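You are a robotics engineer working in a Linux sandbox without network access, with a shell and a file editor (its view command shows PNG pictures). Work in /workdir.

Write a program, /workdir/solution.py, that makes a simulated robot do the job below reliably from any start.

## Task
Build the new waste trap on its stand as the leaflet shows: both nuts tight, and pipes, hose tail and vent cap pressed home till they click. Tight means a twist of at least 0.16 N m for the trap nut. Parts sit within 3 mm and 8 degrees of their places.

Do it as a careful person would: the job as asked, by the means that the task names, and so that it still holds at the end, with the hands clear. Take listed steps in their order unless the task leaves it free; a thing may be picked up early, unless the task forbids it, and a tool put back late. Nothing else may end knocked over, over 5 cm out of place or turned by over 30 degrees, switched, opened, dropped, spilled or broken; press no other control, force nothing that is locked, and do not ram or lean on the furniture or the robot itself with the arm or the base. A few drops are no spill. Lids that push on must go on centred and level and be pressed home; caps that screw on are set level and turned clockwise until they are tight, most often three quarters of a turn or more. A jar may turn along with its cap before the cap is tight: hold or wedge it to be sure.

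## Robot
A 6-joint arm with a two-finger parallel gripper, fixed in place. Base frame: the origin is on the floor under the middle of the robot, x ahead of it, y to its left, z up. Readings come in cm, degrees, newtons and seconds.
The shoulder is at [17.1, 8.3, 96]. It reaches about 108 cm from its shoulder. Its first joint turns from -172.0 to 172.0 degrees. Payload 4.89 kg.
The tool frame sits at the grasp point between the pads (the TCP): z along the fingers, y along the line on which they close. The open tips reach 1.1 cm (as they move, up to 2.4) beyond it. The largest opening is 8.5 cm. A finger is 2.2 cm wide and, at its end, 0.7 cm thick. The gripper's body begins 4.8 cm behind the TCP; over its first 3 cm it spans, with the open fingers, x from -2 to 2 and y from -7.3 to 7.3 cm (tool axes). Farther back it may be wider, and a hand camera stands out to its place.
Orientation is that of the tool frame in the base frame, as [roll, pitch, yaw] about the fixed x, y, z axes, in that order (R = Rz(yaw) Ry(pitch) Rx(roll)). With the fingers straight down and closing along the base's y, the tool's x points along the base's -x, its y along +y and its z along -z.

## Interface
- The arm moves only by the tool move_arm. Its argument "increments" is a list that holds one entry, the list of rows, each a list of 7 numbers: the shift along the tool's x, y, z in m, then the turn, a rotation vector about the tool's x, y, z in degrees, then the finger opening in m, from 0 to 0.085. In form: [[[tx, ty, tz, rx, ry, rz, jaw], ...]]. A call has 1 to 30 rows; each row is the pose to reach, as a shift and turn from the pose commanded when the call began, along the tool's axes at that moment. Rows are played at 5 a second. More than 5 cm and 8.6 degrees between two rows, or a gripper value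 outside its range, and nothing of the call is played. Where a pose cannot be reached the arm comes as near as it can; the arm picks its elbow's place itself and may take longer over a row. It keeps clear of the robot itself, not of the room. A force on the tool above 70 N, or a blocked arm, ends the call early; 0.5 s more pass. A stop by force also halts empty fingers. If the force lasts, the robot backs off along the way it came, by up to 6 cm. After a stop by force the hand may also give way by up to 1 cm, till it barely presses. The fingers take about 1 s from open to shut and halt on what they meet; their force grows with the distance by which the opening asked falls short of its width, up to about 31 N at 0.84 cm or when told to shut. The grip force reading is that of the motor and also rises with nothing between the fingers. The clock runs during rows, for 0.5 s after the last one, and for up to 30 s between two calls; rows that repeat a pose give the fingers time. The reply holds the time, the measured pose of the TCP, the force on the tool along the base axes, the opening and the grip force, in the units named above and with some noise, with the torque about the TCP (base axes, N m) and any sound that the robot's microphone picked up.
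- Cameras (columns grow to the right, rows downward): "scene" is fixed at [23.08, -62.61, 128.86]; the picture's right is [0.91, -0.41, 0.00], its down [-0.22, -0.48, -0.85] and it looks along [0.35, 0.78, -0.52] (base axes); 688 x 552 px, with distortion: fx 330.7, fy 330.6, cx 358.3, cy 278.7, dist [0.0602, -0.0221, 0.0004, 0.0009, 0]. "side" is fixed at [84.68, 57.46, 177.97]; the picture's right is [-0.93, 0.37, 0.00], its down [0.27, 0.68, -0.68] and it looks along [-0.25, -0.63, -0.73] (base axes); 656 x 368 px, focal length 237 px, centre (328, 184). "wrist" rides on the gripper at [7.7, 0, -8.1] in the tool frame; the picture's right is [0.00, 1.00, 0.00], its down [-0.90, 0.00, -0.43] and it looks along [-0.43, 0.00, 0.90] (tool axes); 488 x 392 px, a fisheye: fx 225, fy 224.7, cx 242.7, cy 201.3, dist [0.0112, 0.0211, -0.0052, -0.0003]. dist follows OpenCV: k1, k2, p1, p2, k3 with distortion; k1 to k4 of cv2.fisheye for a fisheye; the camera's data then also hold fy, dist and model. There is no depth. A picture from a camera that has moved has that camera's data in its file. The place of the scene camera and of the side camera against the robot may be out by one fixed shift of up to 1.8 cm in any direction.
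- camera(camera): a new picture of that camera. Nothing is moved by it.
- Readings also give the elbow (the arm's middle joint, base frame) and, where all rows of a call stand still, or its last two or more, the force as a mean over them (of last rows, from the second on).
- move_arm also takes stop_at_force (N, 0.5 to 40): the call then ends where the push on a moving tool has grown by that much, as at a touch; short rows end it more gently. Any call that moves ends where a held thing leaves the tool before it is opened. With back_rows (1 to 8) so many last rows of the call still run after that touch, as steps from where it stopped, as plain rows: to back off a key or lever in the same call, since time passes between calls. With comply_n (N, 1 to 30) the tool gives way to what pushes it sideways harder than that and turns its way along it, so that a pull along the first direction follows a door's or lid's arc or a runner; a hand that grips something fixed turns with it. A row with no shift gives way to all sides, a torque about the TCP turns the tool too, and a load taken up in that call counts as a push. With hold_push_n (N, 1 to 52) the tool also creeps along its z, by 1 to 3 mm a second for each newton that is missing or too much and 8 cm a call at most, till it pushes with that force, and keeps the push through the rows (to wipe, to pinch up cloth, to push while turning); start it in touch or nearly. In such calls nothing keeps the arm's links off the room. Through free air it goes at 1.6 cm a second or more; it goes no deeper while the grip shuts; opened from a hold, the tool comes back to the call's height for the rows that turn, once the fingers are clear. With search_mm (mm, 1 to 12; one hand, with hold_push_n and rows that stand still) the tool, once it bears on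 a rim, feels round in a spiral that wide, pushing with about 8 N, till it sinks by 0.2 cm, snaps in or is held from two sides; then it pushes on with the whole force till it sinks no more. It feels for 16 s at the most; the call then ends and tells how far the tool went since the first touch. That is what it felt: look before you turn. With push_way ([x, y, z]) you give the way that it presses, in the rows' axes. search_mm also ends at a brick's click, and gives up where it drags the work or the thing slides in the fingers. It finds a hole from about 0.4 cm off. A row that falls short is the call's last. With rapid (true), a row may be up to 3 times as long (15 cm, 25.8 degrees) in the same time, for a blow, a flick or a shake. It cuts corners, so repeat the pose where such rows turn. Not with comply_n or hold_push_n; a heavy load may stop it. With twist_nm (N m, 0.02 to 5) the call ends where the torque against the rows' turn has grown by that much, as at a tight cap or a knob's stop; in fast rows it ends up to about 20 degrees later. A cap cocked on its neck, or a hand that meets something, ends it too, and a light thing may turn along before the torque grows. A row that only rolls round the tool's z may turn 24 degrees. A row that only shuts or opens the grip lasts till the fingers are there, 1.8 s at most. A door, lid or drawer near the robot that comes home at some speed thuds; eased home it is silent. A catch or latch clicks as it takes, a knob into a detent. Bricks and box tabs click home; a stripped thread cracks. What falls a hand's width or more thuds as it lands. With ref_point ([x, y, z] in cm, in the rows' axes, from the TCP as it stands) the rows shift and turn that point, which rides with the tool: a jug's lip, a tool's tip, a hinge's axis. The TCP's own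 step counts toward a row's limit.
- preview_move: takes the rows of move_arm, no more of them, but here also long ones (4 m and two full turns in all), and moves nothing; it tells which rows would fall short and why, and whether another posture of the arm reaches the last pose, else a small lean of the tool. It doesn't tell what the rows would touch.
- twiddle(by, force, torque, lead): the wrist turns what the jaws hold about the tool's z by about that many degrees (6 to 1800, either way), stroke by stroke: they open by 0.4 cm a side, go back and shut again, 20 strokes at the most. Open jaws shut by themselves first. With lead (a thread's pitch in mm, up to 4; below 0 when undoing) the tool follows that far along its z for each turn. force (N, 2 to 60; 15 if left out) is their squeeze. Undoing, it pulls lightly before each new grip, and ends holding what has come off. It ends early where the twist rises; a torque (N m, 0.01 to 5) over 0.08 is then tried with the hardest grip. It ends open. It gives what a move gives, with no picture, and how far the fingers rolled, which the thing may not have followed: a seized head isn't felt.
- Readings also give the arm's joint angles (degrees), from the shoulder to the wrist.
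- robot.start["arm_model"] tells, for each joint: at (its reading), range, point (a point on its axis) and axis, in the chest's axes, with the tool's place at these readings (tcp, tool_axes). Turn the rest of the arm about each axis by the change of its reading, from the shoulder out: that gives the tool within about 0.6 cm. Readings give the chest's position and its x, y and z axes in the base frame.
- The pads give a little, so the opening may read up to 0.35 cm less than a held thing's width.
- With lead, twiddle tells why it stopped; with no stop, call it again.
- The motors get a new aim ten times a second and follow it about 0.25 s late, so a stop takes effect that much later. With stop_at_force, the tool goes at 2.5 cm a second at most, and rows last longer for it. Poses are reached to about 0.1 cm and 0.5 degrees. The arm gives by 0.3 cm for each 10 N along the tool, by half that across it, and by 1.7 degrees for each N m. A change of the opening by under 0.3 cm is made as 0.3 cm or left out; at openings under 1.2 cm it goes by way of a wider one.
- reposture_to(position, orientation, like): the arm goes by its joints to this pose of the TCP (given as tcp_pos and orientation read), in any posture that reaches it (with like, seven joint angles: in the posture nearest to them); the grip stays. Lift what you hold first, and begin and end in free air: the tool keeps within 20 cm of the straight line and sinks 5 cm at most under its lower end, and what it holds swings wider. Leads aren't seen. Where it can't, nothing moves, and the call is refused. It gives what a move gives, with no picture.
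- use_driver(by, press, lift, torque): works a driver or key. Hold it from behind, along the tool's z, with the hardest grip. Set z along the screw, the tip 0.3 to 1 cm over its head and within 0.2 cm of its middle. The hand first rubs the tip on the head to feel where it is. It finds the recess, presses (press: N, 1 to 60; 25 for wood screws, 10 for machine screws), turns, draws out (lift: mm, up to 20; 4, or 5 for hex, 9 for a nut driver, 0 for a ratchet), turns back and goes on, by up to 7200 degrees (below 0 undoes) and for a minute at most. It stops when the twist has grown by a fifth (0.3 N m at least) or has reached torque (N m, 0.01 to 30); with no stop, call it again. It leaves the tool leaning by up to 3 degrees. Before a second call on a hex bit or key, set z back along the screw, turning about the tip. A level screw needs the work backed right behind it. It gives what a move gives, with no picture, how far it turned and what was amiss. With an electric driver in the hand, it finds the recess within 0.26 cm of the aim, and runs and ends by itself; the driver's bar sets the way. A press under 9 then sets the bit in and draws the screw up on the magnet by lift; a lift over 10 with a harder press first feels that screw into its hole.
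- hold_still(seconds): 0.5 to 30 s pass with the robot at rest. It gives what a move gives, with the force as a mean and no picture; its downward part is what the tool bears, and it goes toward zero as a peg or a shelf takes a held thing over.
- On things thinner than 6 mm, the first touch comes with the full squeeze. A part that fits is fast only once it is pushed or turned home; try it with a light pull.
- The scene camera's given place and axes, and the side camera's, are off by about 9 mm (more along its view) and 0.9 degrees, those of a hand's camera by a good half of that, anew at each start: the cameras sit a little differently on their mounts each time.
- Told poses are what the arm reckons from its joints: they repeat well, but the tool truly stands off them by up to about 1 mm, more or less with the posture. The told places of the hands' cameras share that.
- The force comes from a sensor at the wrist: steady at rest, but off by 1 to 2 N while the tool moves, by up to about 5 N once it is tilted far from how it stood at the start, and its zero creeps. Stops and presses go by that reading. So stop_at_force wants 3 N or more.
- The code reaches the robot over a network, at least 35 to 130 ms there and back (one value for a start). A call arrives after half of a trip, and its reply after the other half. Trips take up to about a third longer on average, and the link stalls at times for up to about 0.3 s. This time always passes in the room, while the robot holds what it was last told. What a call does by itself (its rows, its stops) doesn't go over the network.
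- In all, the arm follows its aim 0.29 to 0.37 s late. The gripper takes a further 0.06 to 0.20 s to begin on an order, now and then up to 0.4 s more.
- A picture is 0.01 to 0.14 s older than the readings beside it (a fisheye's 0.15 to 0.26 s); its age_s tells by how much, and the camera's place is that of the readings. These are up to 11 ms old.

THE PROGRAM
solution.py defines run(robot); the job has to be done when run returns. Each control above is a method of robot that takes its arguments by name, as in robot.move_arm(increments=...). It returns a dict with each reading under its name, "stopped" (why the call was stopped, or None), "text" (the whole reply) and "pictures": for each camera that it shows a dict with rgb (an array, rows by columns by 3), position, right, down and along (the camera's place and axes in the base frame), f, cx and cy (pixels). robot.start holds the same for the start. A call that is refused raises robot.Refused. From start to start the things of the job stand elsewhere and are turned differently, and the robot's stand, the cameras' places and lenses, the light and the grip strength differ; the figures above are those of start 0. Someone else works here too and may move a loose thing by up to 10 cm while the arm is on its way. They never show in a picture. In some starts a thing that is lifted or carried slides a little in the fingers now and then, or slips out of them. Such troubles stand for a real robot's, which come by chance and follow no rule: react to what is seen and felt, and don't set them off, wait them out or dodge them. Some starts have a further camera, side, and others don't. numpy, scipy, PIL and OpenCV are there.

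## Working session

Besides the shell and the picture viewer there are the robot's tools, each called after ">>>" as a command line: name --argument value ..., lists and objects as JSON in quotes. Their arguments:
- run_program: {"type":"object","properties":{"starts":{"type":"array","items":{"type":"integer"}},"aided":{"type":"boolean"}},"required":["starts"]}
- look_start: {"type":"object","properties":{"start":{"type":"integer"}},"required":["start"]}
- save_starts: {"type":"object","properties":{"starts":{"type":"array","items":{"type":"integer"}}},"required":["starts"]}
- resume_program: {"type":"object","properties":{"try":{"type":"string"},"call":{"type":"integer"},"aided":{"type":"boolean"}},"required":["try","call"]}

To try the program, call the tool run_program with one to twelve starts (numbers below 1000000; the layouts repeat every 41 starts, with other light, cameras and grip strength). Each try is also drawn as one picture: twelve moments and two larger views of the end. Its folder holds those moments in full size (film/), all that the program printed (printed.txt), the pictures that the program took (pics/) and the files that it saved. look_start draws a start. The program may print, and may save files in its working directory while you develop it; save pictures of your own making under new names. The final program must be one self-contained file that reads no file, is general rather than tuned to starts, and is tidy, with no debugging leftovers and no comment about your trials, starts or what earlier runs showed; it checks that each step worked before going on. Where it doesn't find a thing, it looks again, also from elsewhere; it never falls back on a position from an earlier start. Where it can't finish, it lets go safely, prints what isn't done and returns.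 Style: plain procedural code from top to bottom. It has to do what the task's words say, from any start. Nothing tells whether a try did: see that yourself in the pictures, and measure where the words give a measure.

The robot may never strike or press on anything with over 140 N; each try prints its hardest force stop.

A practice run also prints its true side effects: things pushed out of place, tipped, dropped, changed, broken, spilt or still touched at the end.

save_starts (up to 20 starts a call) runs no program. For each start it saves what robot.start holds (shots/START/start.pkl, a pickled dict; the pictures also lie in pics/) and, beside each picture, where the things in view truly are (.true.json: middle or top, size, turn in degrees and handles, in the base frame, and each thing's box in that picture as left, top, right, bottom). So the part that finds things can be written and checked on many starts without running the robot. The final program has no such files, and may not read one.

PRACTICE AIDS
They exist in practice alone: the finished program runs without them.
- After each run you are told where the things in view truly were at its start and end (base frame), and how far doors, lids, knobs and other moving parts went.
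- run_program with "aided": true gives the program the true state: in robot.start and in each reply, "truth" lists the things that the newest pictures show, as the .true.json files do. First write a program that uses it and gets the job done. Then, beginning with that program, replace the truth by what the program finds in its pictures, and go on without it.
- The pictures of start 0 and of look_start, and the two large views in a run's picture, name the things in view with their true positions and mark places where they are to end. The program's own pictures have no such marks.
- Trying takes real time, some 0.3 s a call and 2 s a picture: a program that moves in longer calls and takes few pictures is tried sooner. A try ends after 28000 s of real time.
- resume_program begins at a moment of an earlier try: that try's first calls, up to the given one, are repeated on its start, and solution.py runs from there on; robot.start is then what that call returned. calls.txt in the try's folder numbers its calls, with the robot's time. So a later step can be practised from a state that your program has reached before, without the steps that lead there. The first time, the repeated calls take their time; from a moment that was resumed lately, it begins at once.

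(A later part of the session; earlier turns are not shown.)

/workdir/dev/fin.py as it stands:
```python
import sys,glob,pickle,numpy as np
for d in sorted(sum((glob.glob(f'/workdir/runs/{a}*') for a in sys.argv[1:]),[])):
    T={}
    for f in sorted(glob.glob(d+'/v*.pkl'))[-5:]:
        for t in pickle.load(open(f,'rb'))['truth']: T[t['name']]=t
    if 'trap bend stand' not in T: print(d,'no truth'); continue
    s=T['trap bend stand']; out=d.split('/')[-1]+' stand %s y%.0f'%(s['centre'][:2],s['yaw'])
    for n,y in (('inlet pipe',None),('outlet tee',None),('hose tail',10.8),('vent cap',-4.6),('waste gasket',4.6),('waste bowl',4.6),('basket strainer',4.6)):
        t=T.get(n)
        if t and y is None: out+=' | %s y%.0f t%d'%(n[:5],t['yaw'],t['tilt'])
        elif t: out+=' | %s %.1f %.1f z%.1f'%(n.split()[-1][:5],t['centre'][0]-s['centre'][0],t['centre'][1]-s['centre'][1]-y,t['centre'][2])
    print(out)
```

>>> run_program --starts '[39,40,28,14,15,20,24,30,32,33,34,36]' --aided true

```text
start 39: the program ran to its end; ended at 1641 s after 853 calls; force stops 0; side effects: none; picture: runs/020_start39/film.png
truly, at the start (base frame, cm): red seal middle [68.1, 20.6, 76.5], turned -90.0 degrees; red seal middle [68.1, 11.4, 76.5], turned -90.0 degrees; waste gasket middle [68.1, 39.5, 76.5], turned -90.0 degrees; waste bowl middle [97.3, 48.9, 76.5], turned -33.0 degrees; basket strainer middle [74.8, 44.0, 77.0], turned 2.0 degrees; blue check valve middle [65.5, -18.5, 76.4], turned 161.0 degrees; yellow vent float middle [95.2, -0.4, 75.0], turned 94.0 degrees; trap nut middle [63.5, 31.9, 76.1], turned -107.0 degrees; trap nut middle [91.8, -19.7, 76.1], turned 42.0 degrees; inlet pipe middle [90.2, 36.7, 76.6], turned -40.0 degrees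; hose tail middle [76.4, -0.7, 76.5], turned 13.0 degrees; outlet tee middle [71.3, -10.6, 77.1], turned -50.0 degrees; vent cap middle [84.4, -12.5, 76.6], turned -171.0 degrees
truly, at the end (base frame, cm): waste gasket middle [83.1, 20.5, 92.3], turned -93.0 degrees; waste bowl middle [83.1, 20.6, 92.8], turned -32.0 degrees; basket strainer middle [83.1, 20.6, 94.9], turned -1.0 degrees; trap nut middle [83.1, 20.6, 86.0], turned -102.0 degrees; trap nut middle [83.1, 11.4, 86.0], turned 41.0 degrees; inlet pipe middle [83.1, 23.0, 87.6], turned -90.0 degrees; hose tail middle [83.1, 26.8, 92.6], turned 171.0 degrees; outlet tee middle [83.0, 9.9, 88.6], turned -91.0 degrees; vent cap middle [83.1, 11.4, 94.1], turned -174.0 degrees; trap bend stand middle [83.1, 16.0, 80.6], turned -90.0 degrees; teal work board middle [77.6, 16.0, 76.2], turned -90.0 degrees
Trying again: the seal slipped out of the fingers.
Trying again: the vent float has been moved.
Trying again: the vent cap slipped out of the fingers.
Trying again: the bowl slipped out of the fingers.
Trying again: the strainer slipped out of the fingers.
The trap is built.

start 40: the program ran to its end; ended at 2814 s after 1351 calls; force stops 0; side effects: none; picture: runs/020_start40/film.png
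truly, at the start (base frame, cm): red seal middle [68.1, 20.6, 76.5], turned -90.0 degrees; red seal middle [68.1, 11.4, 76.5], turned -90.0 degrees; waste gasket middle [68.1, 39.5, 76.5], turned -90.0 degrees; waste bowl middle [97.1, 50.0, 76.5], turned -20.0 degrees; basket strainer middle [65.6, 50.1, 77.0], turned 54.0 degrees; blue check valve middle [73.0, 4.0, 76.4], turned -21.0 degrees; yellow vent float middle [94.3, -21.4, 75.0], turned -90.0 degrees; trap nut middle [64.0, 31.2, 76.1], turned 66.0 degrees; trap nut middle [74.1, -3.9, 76.1], turned 154.0 degrees; inlet pipe middle [78.0, 39.8, 76.8], turned -5.0 degrees; hose tail middle [64.9, -9.5, 76.5], turned -91.0 degrees; outlet tee middle [73.2, -19.8, 77.1], turned -106.0 degrees; vent cap middle [63.4, -2.3, 76.6], turned 58.0 degrees
truly, at the end (base frame, cm): waste gasket middle [83.0, 20.6, 92.3], turned -91.0 degrees; waste bowl middle [97.1, 50.0, 76.5], turned -20.0 degrees; basket strainer middle [65.5, 50.1, 77.0], turned 54.0 degrees; trap nut middle [83.0, 20.5, 86.0], turned 72.0 degrees; trap nut middle [83.0, 11.3, 86.0], turned 164.0 degrees; inlet pipe middle [83.0, 22.9, 87.6], turned -90.0 degrees; hose tail middle [83.0, 26.7, 92.6], turned 93.0 degrees; outlet tee middle [83.0, 9.8, 88.6], turned -90.0 degrees; vent cap middle [83.0, 11.3, 94.1], turned 58.0 degrees; trap bend stand middle [83.0, 15.9, 80.6], turned -90.0 degrees; teal work board middle [77.5, 16.0, 76.2], turned -90.0 degrees
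Trying again: the bowl cannot be taken in a way that suits its place.
Trying again: the bowl cannot be taken in a way that suits its place.
Trying again: the bowl cannot be taken in a way that suits its place.
Trying again: the bowl cannot be taken in a way that suits its place.
Trying again: the bowl cannot be taken in a way that suits its place.
Trying again: the bowl cannot be taken in a way that suits its place.
Trying again: the bowl cannot be taken in a way that suits its place.
Trying again: the bowl cannot be taken in a way that suits its place.
Trying again: the bowl cannot be taken in a way that suits its place.
Trying again: the bowl cannot be taken in a way that suits its place.
Trying again: the bowl cannot be taken in a way that suits its place.
Trying again: the bowl cannot be taken in a way that suits its place.
Stopped: too many tries have failed. Not done: bowl, strainer.

start 28: the program ran to its end; ended at 1682 s after 910 calls; force stops 0; side effects: none; picture: runs/020_start28/film.png
truly, at the start (base frame, cm): red seal middle [73.1, 15.6, 76.5], turned -90.0 degrees; red seal middle [73.1, 6.4, 76.5], turned -90.0 degrees; waste gasket middle [73.1, 34.5, 76.5], turned -90.0 degrees; waste bowl middle [96.2, 43.5, 77.4], turned -43.0 degrees; basket strainer middle [74.9, 46.4, 77.0], turned 6.0 degrees; yellow vent float middle [84.3, -24.8, 76.3], turned 77.0 degrees; trap nut middle [70.6, 26.4, 76.1], turned 115.0 degrees; trap nut middle [70.6, -2.2, 76.1], turned 103.0 degrees; inlet pipe middle [85.7, 28.1, 76.8], turned -122.0 degrees; hose tail middle [99.0, -25.3, 75.8], turned 61.0 degrees; outlet tee middle [74.0, -26.7, 77.1], turned -137.0 degrees; vent cap middle [96.2, -3.7, 76.6], turned -131.0 degrees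; teal work board middle [82.6, 11.0, 76.2], turned -90.0 degrees; trap bend stand middle [88.1, 11.0, 80.6], turned -90.0 degrees
truly, at the end (base frame, cm): red seal middle [88.1, 15.6, 86.1], turned -90.0 degrees; red seal middle [88.1, 6.4, 86.1], turned -90.0 degrees; waste gasket middle [88.0, 15.5, 92.3], turned -81.0 degrees; waste bowl middle [88.0, 15.5, 92.9], turned -73.0 degrees; basket strainer middle [88.0, 15.6, 94.9], turned 107.0 degrees; trap nut middle [88.1, 15.6, 86.0], turned 122.0 degrees; trap nut middle [88.0, 6.4, 86.0], turned 109.0 degrees; inlet pipe middle [88.0, 17.9, 87.6], turned -90.0 degrees; hose tail middle [88.0, 21.8, 92.6], turned 26.0 degrees; outlet tee middle [88.0, 4.8, 88.6], turned -89.0 degrees; vent cap middle [88.0, 6.4, 94.1], turned -160.0 degrees; trap bend stand middle [88.0, 11.0, 80.6], turned -90.0 degrees; teal work board middle [82.6, 11.0, 76.2], turned -90.0 degrees
Trying again: the inlet pipe slipped out of the fingers.
Trying again: the hose tail does not sit in its place.
Trying again: a pose is out of reach.
Trying again: the vent cap slipped out of the fingers.
The trap is built.

start 14: the program ran to its end; ended at 4643 s after 1764 calls; force stops 0; side effects: none; picture: runs/020_start14/film.png
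truly, at the start (base frame, cm): red seal middle [73.1, 10.6, 76.5], turned -90.0 degrees; red seal middle [73.1, 1.4, 76.5], turned -90.0 degrees; waste gasket middle [73.1, 29.5, 76.5], turned -90.0 degrees; waste bowl middle [74.2, 41.0, 77.4], turned -141.0 degrees; basket strainer middle [82.6, 27.2, 77.0], turned -179.0 degrees; blue check valve middle [69.1, -22.7, 76.4], turned -137.0 degrees; yellow vent float middle [80.5, -18.4, 76.3], turned 71.0 degrees; trap nut middle [77.5, 20.0, 76.1], turned 2.0 degrees; trap nut middle [76.1, -9.6, 76.1], turned -95.0 degrees; inlet pipe middle [92.9, 24.5, 76.8], turned 70.0 degrees; hose tail middle [96.9, -19.8, 76.5], turned 98.0 degrees; outlet tee middle [87.6, -32.9, 77.1], turned -154.0 degrees; vent cap middle [99.4, -13.9, 75.7], turned -88.0 degrees
truly, at the end (base frame, cm): red seal middle [88.1, 10.6, 86.1], turned -91.0 degrees; red seal middle [88.1, 1.3, 86.1], turned -90.0 degrees; waste gasket middle [74.7, 20.0, 75.5], turned -92.0 degrees; waste bowl middle [74.2, 41.0, 77.4], turned -141.0 degrees; basket strainer middle [82.6, 27.2, 77.0], turned -179.0 degrees; blue check valve middle [87.9, 16.8, 91.1], turned -138.0 degrees; yellow vent float middle [88.0, 1.4, 93.7], turned 70.0 degrees; trap nut middle [88.1, 10.5, 86.0], turned 7.0 degrees; trap nut middle [88.1, 1.3, 86.0], turned -89.0 degrees; inlet pipe middle [88.0, 12.9, 87.6], turned -89.0 degrees; hose tail middle [118.1, -12.0, 75.5], turned 18.0 degrees; outlet tee middle [88.0, -0.2, 88.6], turned -91.0 degrees; vent cap middle [75.7, -30.1, 76.9], turned -91.0 degrees; trap bend stand middle [88.1, 5.9, 80.6], turned -90.0 degrees; teal work board middle [82.6, 6.0, 76.2], turned -90.0 degrees; waste trap leaflet middle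 [114.9, 10.1, 87.3], turned -96.0 degrees
Trying again: the hose tail cannot be taken in a way that suits its place.
Trying again: the hose tail cannot be taken in a way that suits its place.
Trying again: the hose tail cannot be taken in a way that suits its place.
Trying again: no hose tail can be found.
Trying again: the hose tail cannot be taken in a way that suits its place.
Trying again: the hose tail cannot be taken in a way that suits its place.
Trying again: no hose tail can be found.
Trying again: there is no place to look from.
Trying again: the hose tail cannot be taken in a way that suits its place.
Trying again: no hose tail can be found.
Trying again: the hose tail cannot be taken in a way that suits its place.
Trying again: the hose tail cannot be taken in a way that suits its place.
Stopped: too many tries have failed. Not done: hose tail, vent cap, gasket, bowl, strainer.

start 15: the program ran to its end; ended at 1176 s after 616 calls; force stops 0; side effects: none; picture: runs/020_start15/film.png
truly, at the start (base frame, cm): red seal middle [73.1, 15.6, 76.5], turned -90.0 degrees; red seal middle [73.1, 6.4, 76.5], turned -90.0 degrees; waste gasket middle [73.1, 34.5, 76.5], turned -90.0 degrees; waste bowl middle [89.8, 37.7, 77.4], turned 151.0 degrees; basket strainer middle [66.9, 44.2, 76.6], turned 31.0 degrees; blue check valve middle [78.0, -24.3, 76.4], turned -133.0 degrees; yellow vent float middle [82.8, -24.8, 76.3], turned 80.0 degrees; trap nut middle [69.1, 24.7, 76.1], turned 123.0 degrees; trap nut middle [83.9, -19.0, 76.1], turned -168.0 degrees; inlet pipe middle [77.0, 47.2, 76.8], turned -74.0 degrees; hose tail middle [98.7, -20.3, 75.7], turned -85.0 degrees; outlet tee middle [85.7, -6.7, 77.1], turned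 -60.0 degrees; vent cap middle [74.4, -3.8, 76.6], turned -70.0 degrees; teal work board middle [82.6, 11.0, 76.2], turned -90.0 degrees; trap bend stand middle [88.1, 11.0, 80.6], turned -90.0 degrees
truly, at the end (base frame, cm): red seal middle [88.2, 15.7, 86.1], turned -90.0 degrees; red seal middle [88.2, 6.5, 86.1], turned -90.0 degrees; waste gasket middle [88.1, 15.7, 92.3], turned -89.0 degrees; waste bowl middle [88.1, 15.7, 92.8], turned 150.0 degrees; basket strainer middle [88.2, 15.7, 94.9], turned 33.0 degrees; yellow vent float middle [88.1, 6.5, 93.7], turned 79.0 degrees; trap nut middle [88.2, 15.7, 86.0], turned 128.0 degrees; trap nut middle [88.2, 6.5, 86.0], turned -162.0 degrees; inlet pipe middle [88.2, 18.0, 87.6], turned -91.0 degrees; hose tail middle [88.2, 21.9, 92.6], turned 25.0 degrees; outlet tee middle [88.2, 4.9, 88.6], turned -90.0 degrees; vent cap middle [88.2, 6.5, 94.1], turned -70.0 degrees; trap bend stand middle [88.2, 11.1, 80.6], turned -90.0 degrees; teal work board middle [82.7, 11.0, 76.2], turned -90.0 degrees
The trap is built.

start 20: the program ran to its end; ended at 1147 s after 620 calls; force stops 0; side effects: none; picture: runs/020_start20/film.png
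truly, at the start (base frame, cm): red seal middle [58.1, 0.6, 76.5], turned -90.0 degrees; red seal middle [58.1, -8.6, 76.5], turned -90.0 degrees; waste gasket middle [58.1, 19.5, 76.5], turned -90.0 degrees; waste bowl middle [85.7, 31.2, 76.5], turned 31.0 degrees; basket strainer middle [56.8, 28.0, 77.0], turned -149.0 degrees; blue check valve middle [63.0, -41.7, 76.4], turned -154.0 degrees; yellow vent float middle [79.8, -20.9, 76.3], turned -27.0 degrees; trap nut middle [64.8, 11.9, 76.1], turned 163.0 degrees; trap nut middle [56.6, -36.8, 76.1], turned 105.0 degrees; inlet pipe middle [70.6, 21.3, 76.8], turned 140.0 degrees; hose tail middle [77.9, -43.6, 76.5], turned 65.0 degrees; outlet tee middle [67.8, -20.2, 77.1], turned -71.0 degrees; vent cap middle [69.2, -34.8, 76.6], turned -98.0 degrees
truly, at the end (base frame, cm): waste gasket middle [73.1, 0.6, 92.3], turned -89.0 degrees; waste bowl middle [73.1, 0.6, 92.8], turned -92.0 degrees; basket strainer middle [73.1, 0.5, 94.9], turned -149.0 degrees; trap nut middle [73.1, 0.6, 86.0], turned 175.0 degrees; trap nut middle [73.1, -8.6, 86.0], turned 110.0 degrees; inlet pipe middle [73.1, 2.9, 87.6], turned -91.0 degrees; hose tail middle [73.2, 6.8, 92.6], turned 166.0 degrees; outlet tee middle [73.0, -10.2, 88.6], turned -91.0 degrees; vent cap middle [73.1, -8.6, 94.1], turned -98.0 degrees; trap bend stand middle [73.1, -4.0, 80.6], turned -90.0 degrees; teal work board middle [67.6, -4.0, 76.2], turned -90.0 degrees
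Trying again: the hose tail lies in the fingers in a way that does not suit its place.
The trap is built.

start 24: the program ran to its end; ended at 1317 s after 695 calls; force stops 0; side effects: none; picture: runs/020_start24/film.png
truly, at the start (base frame, cm): red seal middle [68.1, 10.6, 76.5], turned -90.0 degrees; red seal middle [68.1, 1.4, 76.5], turned -90.0 degrees; waste gasket middle [68.1, 29.5, 76.5], turned -90.0 degrees; waste bowl middle [81.3, 33.2, 77.4], turned -123.0 degrees; basket strainer middle [71.2, 36.5, 77.0], turned 11.0 degrees; blue check valve middle [93.5, -6.3, 75.1], turned 25.0 degrees; yellow vent float middle [90.8, -26.2, 76.3], turned 3.0 degrees; trap nut middle [62.4, 21.2, 75.9], turned 117.0 degrees; trap nut middle [63.5, -32.3, 76.1], turned -120.0 degrees; inlet pipe middle [86.3, 24.0, 76.8], turned 85.0 degrees; hose tail middle [77.8, -28.3, 76.6], turned -46.0 degrees; outlet tee middle [86.1, -7.7, 77.2], turned 63.0 degrees; vent cap middle [63.3, -22.4, 76.6], turned 145.0 degrees
truly, at the end (base frame, cm): red seal middle [83.1, 10.7, 86.1], turned -90.0 degrees; red seal middle [83.1, 1.5, 86.1], turned -88.0 degrees; waste gasket middle [83.1, 10.7, 92.3], turned -90.0 degrees; waste bowl middle [83.1, 10.7, 92.8], turned -123.0 degrees; basket strainer middle [83.1, 10.7, 94.9], turned 11.0 degrees; blue check valve middle [83.0, 16.9, 91.1], turned -123.0 degrees; yellow vent float middle [83.1, 1.5, 93.7], turned 2.0 degrees; trap nut middle [83.1, 10.6, 86.0], turned 91.0 degrees; trap nut middle [83.1, 1.4, 86.0], turned -114.0 degrees; inlet pipe middle [83.1, 13.0, 87.6], turned -89.0 degrees; hose tail middle [83.0, 16.8, 92.6], turned -138.0 degrees; outlet tee middle [83.1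, -0.1, 88.6], turned -90.0 degrees; vent cap middle [83.1, 1.4, 94.1], turned 142.0 degrees; trap bend stand middle [83.1, 6.0, 80.6], turned -90.0 degrees; teal work board middle [77.6, 6.0, 76.2], turned -90.0 degrees
Trying again: the hose tail does not sit in its place.
The trap is built.

start 30: the program ran to its end; ended at 1171 s after 593 calls; force stops 0; side effects: none; picture: runs/020_start30/film.png
truly, at the start (base frame, cm): red seal middle [58.1, 10.6, 76.5], turned -90.0 degrees; red seal middle [58.1, 1.4, 76.5], turned -90.0 degrees; waste gasket middle [58.1, 29.5, 76.5], turned -90.0 degrees; waste bowl middle [80.2, 41.3, 77.4], turned 123.0 degrees; basket strainer middle [62.2, 41.2, 77.0], turned -37.0 degrees; blue check valve middle [64.9, -19.0, 76.4], turned -153.0 degrees; yellow vent float middle [85.8, -13.7, 75.0], turned 89.0 degrees; trap nut middle [61.4, 21.8, 76.1], turned 115.0 degrees; trap nut middle [52.4, -17.1, 75.9], turned -29.0 degrees; inlet pipe middle [74.6, 25.5, 79.4], turned -90.0 degrees; hose tail middle [68.7, -13.2, 76.5], turned 76.0 degrees; outlet tee middle [69.1, -26.0, 77.1], turned -179.0 degrees; vent cap middle [83.7, -28.2, 76.1], turned 143.0 degrees; trap bend stand middle [73.1, 6.0, 80.6], turned -90.0 degrees; teal work board middle [67.6, 6.0, 76.2], turned -90.0 degrees
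truly, at the end (base frame, cm): red seal middle [73.1, 10.7, 86.1], turned -90.0 degrees; red seal middle [73.1, 1.4, 86.1], turned -88.0 degrees; waste gasket middle [73.1, 10.7, 92.3], turned -90.0 degrees; waste bowl middle [73.1, 10.7, 92.8], turned 123.0 degrees; basket strainer middle [73.1, 10.6, 94.9], turned -37.0 degrees; yellow vent float middle [73.1, 1.5, 93.7], turned 29.0 degrees; trap nut middle [73.1, 10.6, 86.0], turned 124.0 degrees; trap nut middle [73.1, 1.4, 86.0], turned -22.0 degrees; inlet pipe middle [73.1, 13.0, 87.6], turned -90.0 degrees; hose tail middle [73.1, 16.8, 92.6], turned 176.0 degrees; outlet tee middle [73.1, -0.1, 88.6], turned -91.0 degrees; vent cap middle [73.1, 1.4, 94.1], turned 159.0 degrees; trap bend stand middle [73.1, 6.0, 80.6], turned -90.0 degrees; teal work board middle [67.6, 6.0, 76.2], turned -90.0 degrees
The trap is built.

start 32: the program ran to its end; ended at 1166 s after 625 calls; force stops 0; side effects: none; picture: runs/020_start32/film.png
truly, at the start (base frame, cm): red seal middle [58.1, 10.6, 76.5], turned -90.0 degrees; red seal middle [58.1, 1.4, 76.5], turned -90.0 degrees; waste gasket middle [58.1, 29.5, 76.5], turned -90.0 degrees; waste bowl middle [86.9, 37.1, 76.5], turned 77.0 degrees; basket strainer middle [55.0, 37.9, 77.0], turned -6.0 degrees; blue check valve middle [62.7, 11.6, 76.4], turned 7.0 degrees; yellow vent float middle [85.7, -16.9, 75.0], turned -98.0 degrees; trap nut middle [67.1, 30.6, 76.1], turned -13.0 degrees; trap nut middle [53.3, -10.7, 76.1], turned -89.0 degrees; inlet pipe middle [77.0, 24.5, 76.8], turned 96.0 degrees; hose tail middle [64.4, -17.5, 76.5], turned -155.0 degrees; outlet tee middle [67.5, -27.2, 77.1], turned 177.0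 degrees; vent cap middle [55.8, -22.0, 76.6], turned -7.0 degrees; teal work board middle [67.6, 6.0, 76.2], turned -90.0 degrees; trap bend stand middle [73.1, 6.0, 80.6], turned -90.0 degrees
truly, at the end (base frame, cm): red seal middle [73.1, 1.5, 86.1], turned -90.0 degrees; waste gasket middle [73.2, 10.6, 92.3], turned -90.0 degrees; waste bowl middle [73.1, 10.6, 92.8], turned -37.0 degrees; basket strainer middle [73.1, 10.7, 94.9], turned -7.0 degrees; trap nut middle [73.1, 10.6, 86.0], turned -5.0 degrees; trap nut middle [73.1, 1.4, 86.0], turned -86.0 degrees; inlet pipe middle [73.2, 13.0, 87.6], turned -91.0 degrees; hose tail middle [73.2, 16.8, 92.6], turned -71.0 degrees; outlet tee middle [73.1, -0.1, 88.6], turned -89.0 degrees; vent cap middle [73.1, 1.4, 94.1], turned -149.0 degrees; trap bend stand middle [73.1, 6.0, 80.6], turned -90.0 degrees; teal work board middle [67.6, 6.0, 76.2], turned -90.0 degrees
Trying again: the vent cap slipped out of the fingers.
The trap is built.

start 33: the program ran to its end; ended at 1224 s after 668 calls; force stops 0; side effects: none; picture: runs/020_start33/film.png
truly, at the start (base frame, cm): red seal middle [68.1, 15.6, 76.5], turned -90.0 degrees; red seal middle [68.1, 6.4, 76.5], turned -90.0 degrees; waste gasket middle [68.1, 34.5, 76.5], turned -90.0 degrees; waste bowl middle [91.5, 43.4, 77.4], turned 28.0 degrees; basket strainer middle [79.3, 42.3, 77.0], turned -125.0 degrees; blue check valve middle [75.8, -13.6, 76.4], turned -62.0 degrees; yellow vent float middle [72.2, -13.3, 76.3], turned 51.0 degrees; trap nut middle [62.5, 26.9, 76.0], turned 82.0 degrees; trap nut middle [64.0, -10.4, 76.1], turned 53.0 degrees; inlet pipe middle [82.5, 30.1, 76.8], turned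 -157.0 degrees; hose tail middle [79.2, -27.1, 76.5], turned 154.0 degrees; outlet tee middle [85.6, -18.7, 77.1], turned 112.0 degrees; vent cap middle [68.6, -26.3, 76.6], turned 42.0 degrees
truly, at the end (base frame, cm): red seal middle [83.2, 15.6, 86.1], turned -93.0 degrees; red seal middle [83.1, 6.4, 86.1], turned -87.0 degrees; waste gasket middle [83.1, 15.5, 92.3], turned -89.0 degrees; waste bowl middle [83.1, 15.5, 92.8], turned 28.0 degrees; basket strainer middle [83.2, 15.5, 94.9], turned -126.0 degrees; yellow vent float middle [83.1, 6.4, 93.7], turned 52.0 degrees; trap nut middle [83.1, 15.6, 86.0], turned 43.0 degrees; trap nut middle [83.1, 6.4, 86.0], turned 60.0 degrees; inlet pipe middle [83.1, 17.9, 87.6], turned -90.0 degrees; hose tail middle [83.2, 21.8, 92.6], turned -63.0 degrees; outlet tee middle [83.1, 4.8, 88.6], turned -91.0 degrees; vent cap middle [83.1, 6.4, 94.1], turned 45.0 degrees; trap bend stand middle [83.1, 11.0, 80.6], turned -90.0 degrees; teal work board middle [77.6, 11.0, 76.2], turned -90.0 degrees
Trying again: the inlet pipe slipped out of the fingers.
Trying again: the gasket slipped out of the fingers.
The trap is built.

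start 34: the program ran to its end; ended at 1062 s after 562 calls; force stops 0; side effects: none; picture: runs/020_start34/film.png
truly, at the start (base frame, cm): red seal middle [53.1, 0.6, 76.5], turned -90.0 degrees; red seal middle [53.1, -8.6, 76.5], turned -90.0 degrees; waste gasket middle [53.1, 19.5, 76.5], turned -90.0 degrees; waste bowl middle [72.8, 27.5, 77.4], turned -119.0 degrees; basket strainer middle [51.3, 27.5, 77.0], turned 64.0 degrees; blue check valve middle [75.8, -24.5, 76.4], turned 76.0 degrees; yellow vent float middle [55.0, -29.4, 76.3], turned -139.0 degrees; trap nut middle [49.7, 10.0, 76.1], turned 119.0 degrees; trap nut middle [51.5, -41.5, 76.1], turned -27.0 degrees; inlet pipe middle [68.5, 15.2, 76.8], turned 176.0 degrees; hose tail middle [58.0, -20.6, 76.5], turned 85.0 degrees; outlet tee middle [66.9, -35.7, 77.1], turned 91.0 degrees; vent cap middle [80.5, -32.9, 75.7], turned -99.0 degrees; teal work board middle [62.6, -4.0, 76.2], turned -90.0 degrees; trap bend stand middle [68.1, -4.0, 80.6], turned -90.0 degrees
truly, at the end (base frame, cm): red seal middle [68.1, 0.6, 86.1], turned -90.0 degrees; red seal middle [68.1, -8.5, 86.1], turned -89.0 degrees; waste gasket middle [68.0, 0.6, 92.3], turned -90.0 degrees; waste bowl middle [68.1, 0.6, 92.8], turned -119.0 degrees; basket strainer middle [68.1, 0.6, 94.9], turned 63.0 degrees; trap nut middle [68.1, 0.6, 86.0], turned 111.0 degrees; trap nut middle [68.1, -8.6, 86.0], turned -5.0 degrees; inlet pipe middle [68.0, 3.0, 87.6], turned -89.0 degrees; hose tail middle [67.9, 6.8, 92.6], turned -62.0 degrees; outlet tee middle [68.1, -10.1, 88.6], turned -88.0 degrees; vent cap middle [68.1, -8.6, 94.1], turned 48.0 degrees; trap bend stand middle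 [68.1, -4.0, 80.6], turned -90.0 degrees; teal work board middle [62.6, -4.0, 76.2], turned -90.0 degrees
The trap is built.

start 36: the program ran to its end; ended at 1778 s after 869 calls; force stops 0; side effects: none; picture: runs/020_start36/film.png
truly, at the start (base frame, cm): red seal middle [68.1, 5.6, 76.5], turned -90.0 degrees; red seal middle [68.1, -3.6, 76.5], turned -90.0 degrees; waste gasket middle [68.1, 24.5, 76.5], turned -90.0 degrees; waste bowl middle [95.7, 32.5, 76.5], turned -152.0 degrees; basket strainer middle [73.9, 33.6, 77.0], turned -84.0 degrees; blue check valve middle [80.0, -29.0, 76.4], turned 139.0 degrees; yellow vent float middle [87.6, -12.2, 76.3], turned -136.0 degrees; trap nut middle [63.4, 16.5, 76.1], turned 147.0 degrees; trap nut middle [62.4, -11.3, 75.9], turned -9.0 degrees; inlet pipe middle [84.6, 20.5, 79.4], turned -90.0 degrees; hose tail middle [84.9, -26.3, 76.5], turned 93.0 degrees; outlet tee middle [72.8, -21.1, 77.1], turned 134.0 degrees; vent cap middle [82.1, -37.8, 76.6], turned 72.0 degrees
truly, at the end (base frame, cm): waste gasket middle [83.1, 5.6, 92.3], turned -89.0 degrees; waste bowl middle [83.1, 5.6, 92.8], turned 68.0 degrees; basket strainer middle [83.2, 5.6, 94.9], turned -84.0 degrees; trap nut middle [83.1, 5.6, 86.0], turned 154.0 degrees; trap nut middle [83.2, -3.6, 86.0], turned 1.0 degrees; inlet pipe middle [83.1, 8.0, 87.6], turned -91.0 degrees; hose tail middle [83.2, 11.8, 92.6], turned -62.0 degrees; outlet tee middle [83.2, -5.1, 88.6], turned -90.0 degrees; vent cap middle [83.2, -3.6, 94.1], turned 73.0 degrees; trap bend stand middle [83.1, 1.0, 80.6], turned -90.0 degrees; teal work board middle [77.6, 1.0, 76.2], turned -90.0 degrees
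Trying again: the outlet tee does not go into its place.
Trying again: the vent float has been moved.
Trying again: the bowl has been moved.
Trying again: the bowl slipped out of the fingers.
The trap is built.
```

```bash
cd /workdir; python3 dev/fin.py 020; grep -n "=====\|plan aside\|aside \|TROUBLE" runs/020_start40/log.txt | cut -c1-140 | head -30; grep "bowl" runs/020_start40/log.txt | cut -c1-170| head -12
```

```text
020_start14 stand [88.1, 5.9] y-90 | inlet y-89 t0 | outle y-91 t0 | tail 30.0 -28.7 z75.5 | cap -12.4 -31.4 z76.9 | gaske -13.4 9.5 z75.5 | bowl -13.9 30.5 z77.4 | strai -5.5 16.7 z77.0
020_start15 stand [88.2, 11.1] y-90 | inlet y-91 t0 | outle y-90 t0 | tail 0.0 -0.0 z92.6 | cap 0.0 0.0 z94.1 | gaske -0.1 0.0 z92.3 | bowl -0.1 0.0 z92.8 | strai 0.0 0.0 z94.9
020_start20 stand [73.1, -4.0] y-90 | inlet y-91 t0 | outle y-91 t0 | tail 0.1 0.0 z92.6 | cap 0.0 0.0 z94.1 | gaske 0.0 0.0 z92.3 | bowl 0.0 0.0 z92.8 | strai 0.0 -0.1 z94.9
020_start24 stand [83.1, 6.0] y-90 | inlet y-89 t0 | outle y-90 t0 | tail -0.1 0.0 z92.6 | cap 0.0 0.0 z94.1 | gaske 0.0 0.1 z92.3 | bowl 0.0 0.1 z92.8 | strai 0.0 0.1 z94.9
020_start28 stand [88.0, 11.0] y-90 | inlet y-90 t0 | outle y-89 t0 | tail 0.0 0.0 z92.6 | cap 0.0 0.0 z94.1 | gaske 0.0 -0.1 z92.3 | bowl 0.0 -0.1 z92.9 | strai 0.0 0.0 z94.9
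020_start30 stand [73.1, 6.0] y-90 | inlet y-90 t0 | outle y-91 t0 | tail 0.0 0.0 z92.6 | cap 0.0 0.0 z94.1 | gaske 0.0 0.1 z92.3 | bowl 0.0 0.1 z92.8 | strai 0.0 0.0 z94.9
020_start32 stand [73.1, 6.0] y-90 | inlet y-91 t0 | outle y-89 t0 | tail 0.1 0.0 z92.6 | cap 0.0 0.0 z94.1 | gaske 0.1 0.0 z92.3 | bowl 0.0 0.0 z92.8 | strai 0.0 0.1 z94.9
020_start33 stand [83.1, 11.0] y-90 | inlet y-90 t0 | outle y-91 t0 | tail 0.1 0.0 z92.6 | cap 0.0 0.0 z94.1 | gaske 0.0 -0.1 z92.3 | bowl 0.0 -0.1 z92.8 | strai 0.1 -0.1 z94.9
020_start34 stand [68.1, -4.0] y-90 | inlet y-89 t0 | outle y-88 t0 | tail -0.2 0.0 z92.6 | cap 0.0 0.0 z94.1 | gaske -0.1 0.0 z92.3 | bowl 0.0 0.0 z92.8 | strai 0.0 0.0 z94.9
020_start36 stand [83.1, 1.0] y-90 | inlet y-91 t0 | outle y-90 t0 | tail 0.1 0.0 z92.6 | cap 0.1 0.0 z94.1 | gaske 0.0 0.0 z92.3 | bowl 0.0 0.0 z92.8 | strai 0.1 0.0 z94.9
020_start39 stand [83.1, 16.0] y-90 | inlet y-90 t0 | outle y-91 t0 | tail 0.0 0.0 z92.6 | cap 0.0 0.0 z94.1 | gaske 0.0 -0.1 z92.3 | bowl 0.0 0.0 z92.8 | strai 0.0 0.0 z94.9
020_start40 stand [83.0, 15.9] y-90 | inlet y-90 t0 | outle y-90 t0 | tail 0.0 -0.0 z92.6 | cap 0.0 0.0 z94.1 | gaske 0.0 0.1 z92.3 | bowl 14.1 29.5 z76.5 | strai -17.5 29.6 z77.0
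15:   54 v15 ===== inlet seal call 31 real 107
37:  115 v24 ===== outlet seal call 60 real 200
57:  157 v33 ===== inlet nut call 87 real 282
89:  270 v44 ===== outlet nut call 145 real 537
121:  382 v55 ===== inlet pipe call 203 real 795
123:  392 v57 plan aside None
206:  595 v77 ===== outlet tee call 325 real 1306
239:  723 v96 ===== check valve call 393 real 1534
259:  770 v105 ===== vent float call 420 real 1611
279:  820 v114 ===== hose tail call 447 real 1692
306:  892 v125 ===== vent cap call 487 real 1813
332:  959 v136 ===== gasket call 525 real 1922
352: 1005 v145 ===== bowl call 553 real 2003
358: 1028 v149 plan aside None
361: 1040 v151 plan aside None
367: 1066 v155 plan aside None
370: 1080 v157 plan aside None
376: 1104 v161 plan aside None
379: 1118 v163 plan aside None
383: 1138 v167 plan aside None
387: 1153 v171 plan aside None
391: 1169 v175 plan aside None
392: 1169 v175 TROUBLE the bowl cannot be taken in a way that suits its place
395: 1196 v178 ===== bowl call 628 real 2308
399: 1215 v182 plan aside None
403: 1230 v186 plan aside None
407: 1245 v190 plan aside None
411: 1260 v194 plan aside None
415: 1276 v198 plan aside None
419: 1291 v202 plan aside None
   54 v15 found bowl [97.12 49.9  76.25] tilt 60.5 sh 0.69 n 518 m 69 ERR [ 0.02 -0.1  -0.25] tilt 59 yaw -20.0
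  392 v57 review bowl [97.14 49.94 76.27] tilt 58.5 sh 0.71 n 286 m 83 ERR [ 0.04 -0.06 -0.23] tilt 59 yaw -20.0
 1005 v145 ===== bowl call 553 real 2003
 1015 v147 review bowl [97.14 49.94 76.21] tilt 58.3 sh 0.59 n 252 m 75 ERR [ 0.04 -0.06 -0.29] tilt 59 yaw -20.0
 1015 v147 refound bowl [97.14 49.95 76.21] tilt 58.3 sh 0.59 n 252 m 75 ERR [ 0.04 -0.05 -0.29] tilt 59 yaw -20.0
 1028 v149 review bowl [97.14 49.94 76.21] tilt 58.6 sh 0.55 n 257 m 66 ERR [ 0.04 -0.06 -0.29] tilt 59 yaw -20.0
 1028 v149 refound bowl [97.14 49.93 76.22] tilt 58.7 sh 0.55 n 257 m 65 ERR [ 0.04 -0.07 -0.28] tilt 59 yaw -20.0
 1040 v151 review bowl [97.1  49.95 76.22] tilt 58.3 sh 0.60 n 257 m 70 ERR [ 0.   -0.05 -0.28] tilt 59 yaw -20.0
 1040 v151 refound bowl [97.11 49.95 76.21] tilt 58.4 sh 0.60 n 260 m 69 ERR [ 0.01 -0.05 -0.29] tilt 59 yaw -20.0
 1053 v153 review bowl [97.11 49.93 76.25] tilt 58.0 sh 0.59 n 252 m 74 ERR [ 0.01 -0.07 -0.25] tilt 59 yaw -20.0
 1053 v153 refound bowl [97.1  49.92 76.26] tilt 58.1 sh 0.59 n 253 m 74 ERR [-0.   -0.08 -0.24] tilt 59 yaw -20.0
 1066 v155 review bowl [97.16 49.95 76.19] tilt 58.3 sh 0.61 n 257 m 76 ERR [ 0.06 -0.05 -0.31] tilt 59 yaw -20.0
```

```bash
cd /workdir; grep "=====\|plan\|aside \|TROUBLE\|hose tail" runs/020_start14/log.txt | sed -E 's/ +/ /g' | cut -c1-150 | head -70
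```

```text
 54 v15 found hose tail [ 96.95 -19.81 76.48] tilt 90.0 sh 0.80 n 358 m 55 ERR [ 0.05 -0.01 -0.02] tilt 90 yaw 98.0
 54 v15 ===== inlet seal call 31 real 100
 70 v17 plan 1.51 lean 0/0 (0.62 2.12) tcp [-0.37 1.85 2.94] cam el 46
 105 v24 ===== outlet seal call 58 real 183
 114 v26 plan 1.51 lean 0/0 (0.62 2.12) tcp [-0.25 1.87 2.94] cam el 46
 148 v33 ===== inlet nut call 85 real 257
 158 v35 plan 0.20 lean 0/0 (5.72 7.22) tcp [0. 0. 2.57] cam el 46
 261 v44 ===== outlet nut call 143 real 497
 270 v46 plan 0.20 lean 0/0 (5.72 7.22) tcp [-0. 0. 2.57] cam el 46
 380 v55 ===== inlet pipe call 201 real 748
 392 v57 plan aside 4.27 lean 16/60 (5.20 6.70) tcp [ 0.08 -1.33 8.15] cam el 44
 423 v59 aside 2.24 [74.41 16.9 75.99] 30.00
 461 v61 review hose tail [ 96.7 -19.78 77.4 ] tilt 104.9 sh 0.31 n 113 m -0 ERR [-21.4 -7.78 1.9 ] tilt 90 yaw 18.0
 461 v61 plan aside 5.05 lean 15/75 (3.50 5.00) tcp [-1.66 0. 0.91] cam el -59
 486 v63 aside 4.00 [ 73.31 -30.02 76.55] 60.00
 526 v67 plan 1.83 lean 40/45 (5.20 6.70) tcp [ 0.07 -1.22 9.07] cam el 89
 673 v87 ===== outlet tee call 337 real 1244
 682 v89 plan 1.88 lean 45/45 (2.80 4.30) tcp [-0.05 0.95 11.92] cam el 89
 799 v106 ===== check valve call 402 real 1455
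 808 v108 plan 0.37 lean 0/0 (1.20 2.70) tcp [ 0. -0. 4.15] cam el 46
 846 v115 ===== vent float call 429 real 1526
 855 v117 plan 0.60 lean 0/0 (2.00 3.50) tcp [ 0. -0. 3.93] cam el 46
 890 v124 ===== hose tail call 456 real 1604
 912 v128 search hose tail [118.61 -12.21 75.38] tilt 90.0 sh 0.67 n 102 m 29 ERR [ 0.51 -0.21 -0.12] tilt 90 yaw 18.0
 926 v130 review hose tail [118.92 -12.05 75.32] tilt 66.8 sh 0.26 n 162 m -0 ERR [ 0.82 -0.05 -0.18] tilt 90 yaw 18.0
 926 v130 refound hose tail [116.73 -12.43 77.06] tilt 79.0 sh 0.50 n 166 m -0 ERR [-1.37 -0.43 1.56] tilt 90 yaw 18.0
 953 v132 review hose tail [116.21 -12.58 77.28] tilt 77.2 sh 0.52 n 160 m 0 ERR [-1.89 -0.58 1.78] tilt 90 yaw 18.0
 953 v132 refound hose tail [118.51 -11.99 75.32] tilt 113.2 sh 0.38 n 165 m -6 ERR [ 0.41 0.01 -0.18] tilt 90 yaw 18.0
 979 v134 review hose tail [118.71 -12.08 74.8 ] tilt 80.4 sh 0.49 n 174 m -0 ERR [ 0.61 -0.08 -0.7 ] tilt 90 yaw 18.0
 979 v134 refound hose tail [118.13 -11.96 75.44] tilt 86.7 sh 0.57 n 160 m 8 ERR [ 0.03 0.04 -0.06] tilt 90 yaw 18.0
 979 v134 plan None
 999 v136 review hose tail [118.24 -11.99 75.42] tilt 88.5 sh 0.54 n 141 m 7 ERR [ 0.14 0.01 -0.08] tilt 90 yaw 18.0
 999 v136 refound hose tail [118.24 -11.99 75.42] tilt 88.4 sh 0.54 n 141 m 7 ERR [ 0.14 0.01 -0.08] tilt 90 yaw 18.0
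 999 v136 plan aside None
 1024 v138 review hose tail [118.38 -11.97 75.33] tilt 88.2 sh 0.60 n 119 m 10 ERR [ 0.28 0.03 -0.17] tilt 90 yaw 18.0
 1024 v138 refound hose tail [118.38 -11.97 75.33] tilt 87.9 sh 0.62 n 121 m 12 ERR [ 0.28 0.03 -0.17] tilt 90 yaw 18.0
 1024 v138 plan aside None
 1043 v140 review hose tail [118.25 -12. 75.36] tilt 90.0 sh 0.65 n 128 m 15 ERR [ 0.15 0. -0.14] tilt 90 yaw 18.0
 1043 v140 plan None
 1052 v142 review hose tail [118.31 -12. 75.35] tilt 87.9 sh 0.58 n 122 m 8 ERR [ 0.21 -0. -0.15] tilt 90 yaw 18.0
 1052 v142 refound hose tail [118.35 -12. 75.31] tilt 87.3 sh 0.59 n 121 m 8 ERR [ 0.25 0. -0.19] tilt 90 yaw 18.0
 1052 v142 plan aside None
 1072 v144 review hose tail [118.36 -11.99 75.3 ] tilt 88.7 sh 0.58 n 141 m 7 ERR [ 0.26 0.01 -0.2 ] tilt 90 yaw 18.0
 1072 v144 refound hose tail [118.24 -12.2 75.29] tilt 77.9 sh 0.37 n 147 m -3 ERR [ 0.14 -0.2 -0.21] tilt 90 yaw 18.0
 1072 v144 plan aside None
 1094 v146 review hose tail [118.55 -12.04 75.31] tilt 71.6 sh 0.33 n 126 m -0 ERR [ 0.45 -0.04 -0.19] tilt 90 yaw 18.0
 1094 v146 refound hose tail [118.27 -11.97 75.38] tilt 90.0 sh 0.59 n 130 m 9 ERR [ 0.17 0.03 -0.12] tilt 90 yaw 18.0
 1094 v146 plan None
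 1111 v148 review hose tail [118.26 -11.99 75.38] tilt 90.0 sh 0.57 n 129 m 7 ERR [ 0.16 0.01 -0.12] tilt 90 yaw 18.0
 1111 v148 refound hose tail [118.26 -11.99 75.38] tilt 90.0 sh 0.58 n 129 m 7 ERR [ 0.16 0.01 -0.12] tilt 90 yaw 18.0
 1111 v148 plan aside None
 1129 v150 review hose tail [118.26 -11.99 75.38] tilt 90.0 sh 0.59 n 127 m 9 ERR [ 0.16 0.01 -0.12] tilt 90 yaw 18.0
 1129 v150 refound hose tail [118.29 -11.98 75.34] tilt 90.0 sh 0.57 n 121 m 10 ERR [ 0.19 0.02 -0.16] tilt 90 yaw 18.0
 1129 v150 plan aside None
 1147 v152 review hose tail [118.37 -11.97 75.33] tilt 88.3 sh 0.59 n 122 m 9 ERR [ 0.27 0.03 -0.17] tilt 90 yaw 18.0
 1147 v152 refound hose tail [118.3 -11.98 75.38] tilt 90.0 sh 0.61 n 129 m 9 ERR [ 0.2 0.02 -0.12] tilt 90 yaw 18.0
 1147 v152 plan None
 1167 v154 review hose tail [118.24 -12.01 75.38] tilt 90.0 sh 0.56 n 147 m 7 ERR [ 0.14 -0.01 -0.12] tilt 90 yaw 18.0
 1167 v154 refound hose tail [118.24 -12.01 75.38] tilt 90.0 sh 0.56 n 147 m 6 ERR [ 0.14 -0.01 -0.12] tilt 90 yaw 18.0
 1167 v154 plan aside None
 1188 v156 review hose tail [118.25 -11.99 75.39] tilt 89.2 sh 0.50 n 135 m 2 ERR [ 0.15 0.01 -0.11] tilt 90 yaw 18.0
 1188 v156 refound hose tail [118.25 -11.98 75.37] tilt 89.7 sh 0.50 n 134 m 1 ERR [ 0.15 0.02 -0.13] tilt 90 yaw 18.0
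 1188 v156 plan aside None
 1207 v158 review hose tail [118.27 -11.98 75.38] tilt 90.0 sh 0.58 n 142 m 6 ERR [ 0.17 0.02 -0.12] tilt 90 yaw 18.0
 1207 v158 refound hose tail [118.28 -11.98 75.37] tilt 90.0 sh 0.58 n 142 m 6 ERR [ 0.18 0.02 -0.13] tilt 90 yaw 18.0
 1207 v158 plan None
 1226 v160 review hose tail [118.36 -11.97 75.32] tilt 89.0 sh 0.55 n 135 m 5 ERR [ 0.26 0.03 -0.18] tilt 90 yaw 18.0
 1226 v160 refound hose tail [118.36 -11.97 75.33] tilt 88.8 sh 0.55 n 135 m 5 ERR [ 0.26 0.03 -0.17] tilt 90 yaw 18.0
 1226 v160 plan aside None
 1246 v162 review hose tail [118.27 -12.01 75.37] tilt 90.0 sh 0.54 n 139 m 9 ERR [ 0.17 -0.01 -0.13] tilt 90 yaw 18.0
```

```bash
cd /workdir; ls; ls src dev; wc -l src/*.py solution.py; ls runs | tail -15
```

```text
dev
pics
runs
shots
solution.py
src
start0
dev:
ba.py
body.py
cam.py
dist.py
fin.py
held_set.py
held_test.py
ins.py
joint.py
lib0.py
lib1.py
lint.py
listtruth.py
load.py
make.sh
meas.py
mont.py
slide.py
sub.py
t1.py
t2.py
t3.py
tab.py
tail.py
tr.py
vis0.py
x_lib.py

src:
a_head.py
b_shapes.py
c_arm.py
d_sight.py
e_find.py
f_plan.py
g_steps.py
h_look.py
i_handle.py
j_job.py
    73 src/a_head.py
   199 src/b_shapes.py
   130 src/c_arm.py
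   185 src/d_sight.py
   286 src/e_find.py
   217 src/f_plan.py
    70 src/g_steps.py
   200 src/h_look.py
   183 src/i_handle.py
   285 src/j_job.py
  1877 solution.py
  3705 total
019_start7
019_start8
019_start9
020_start14
020_start15
020_start20
020_start24
020_start28
020_start30
020_start32
020_start33
020_start34
020_start36
020_start39
020_start40
```

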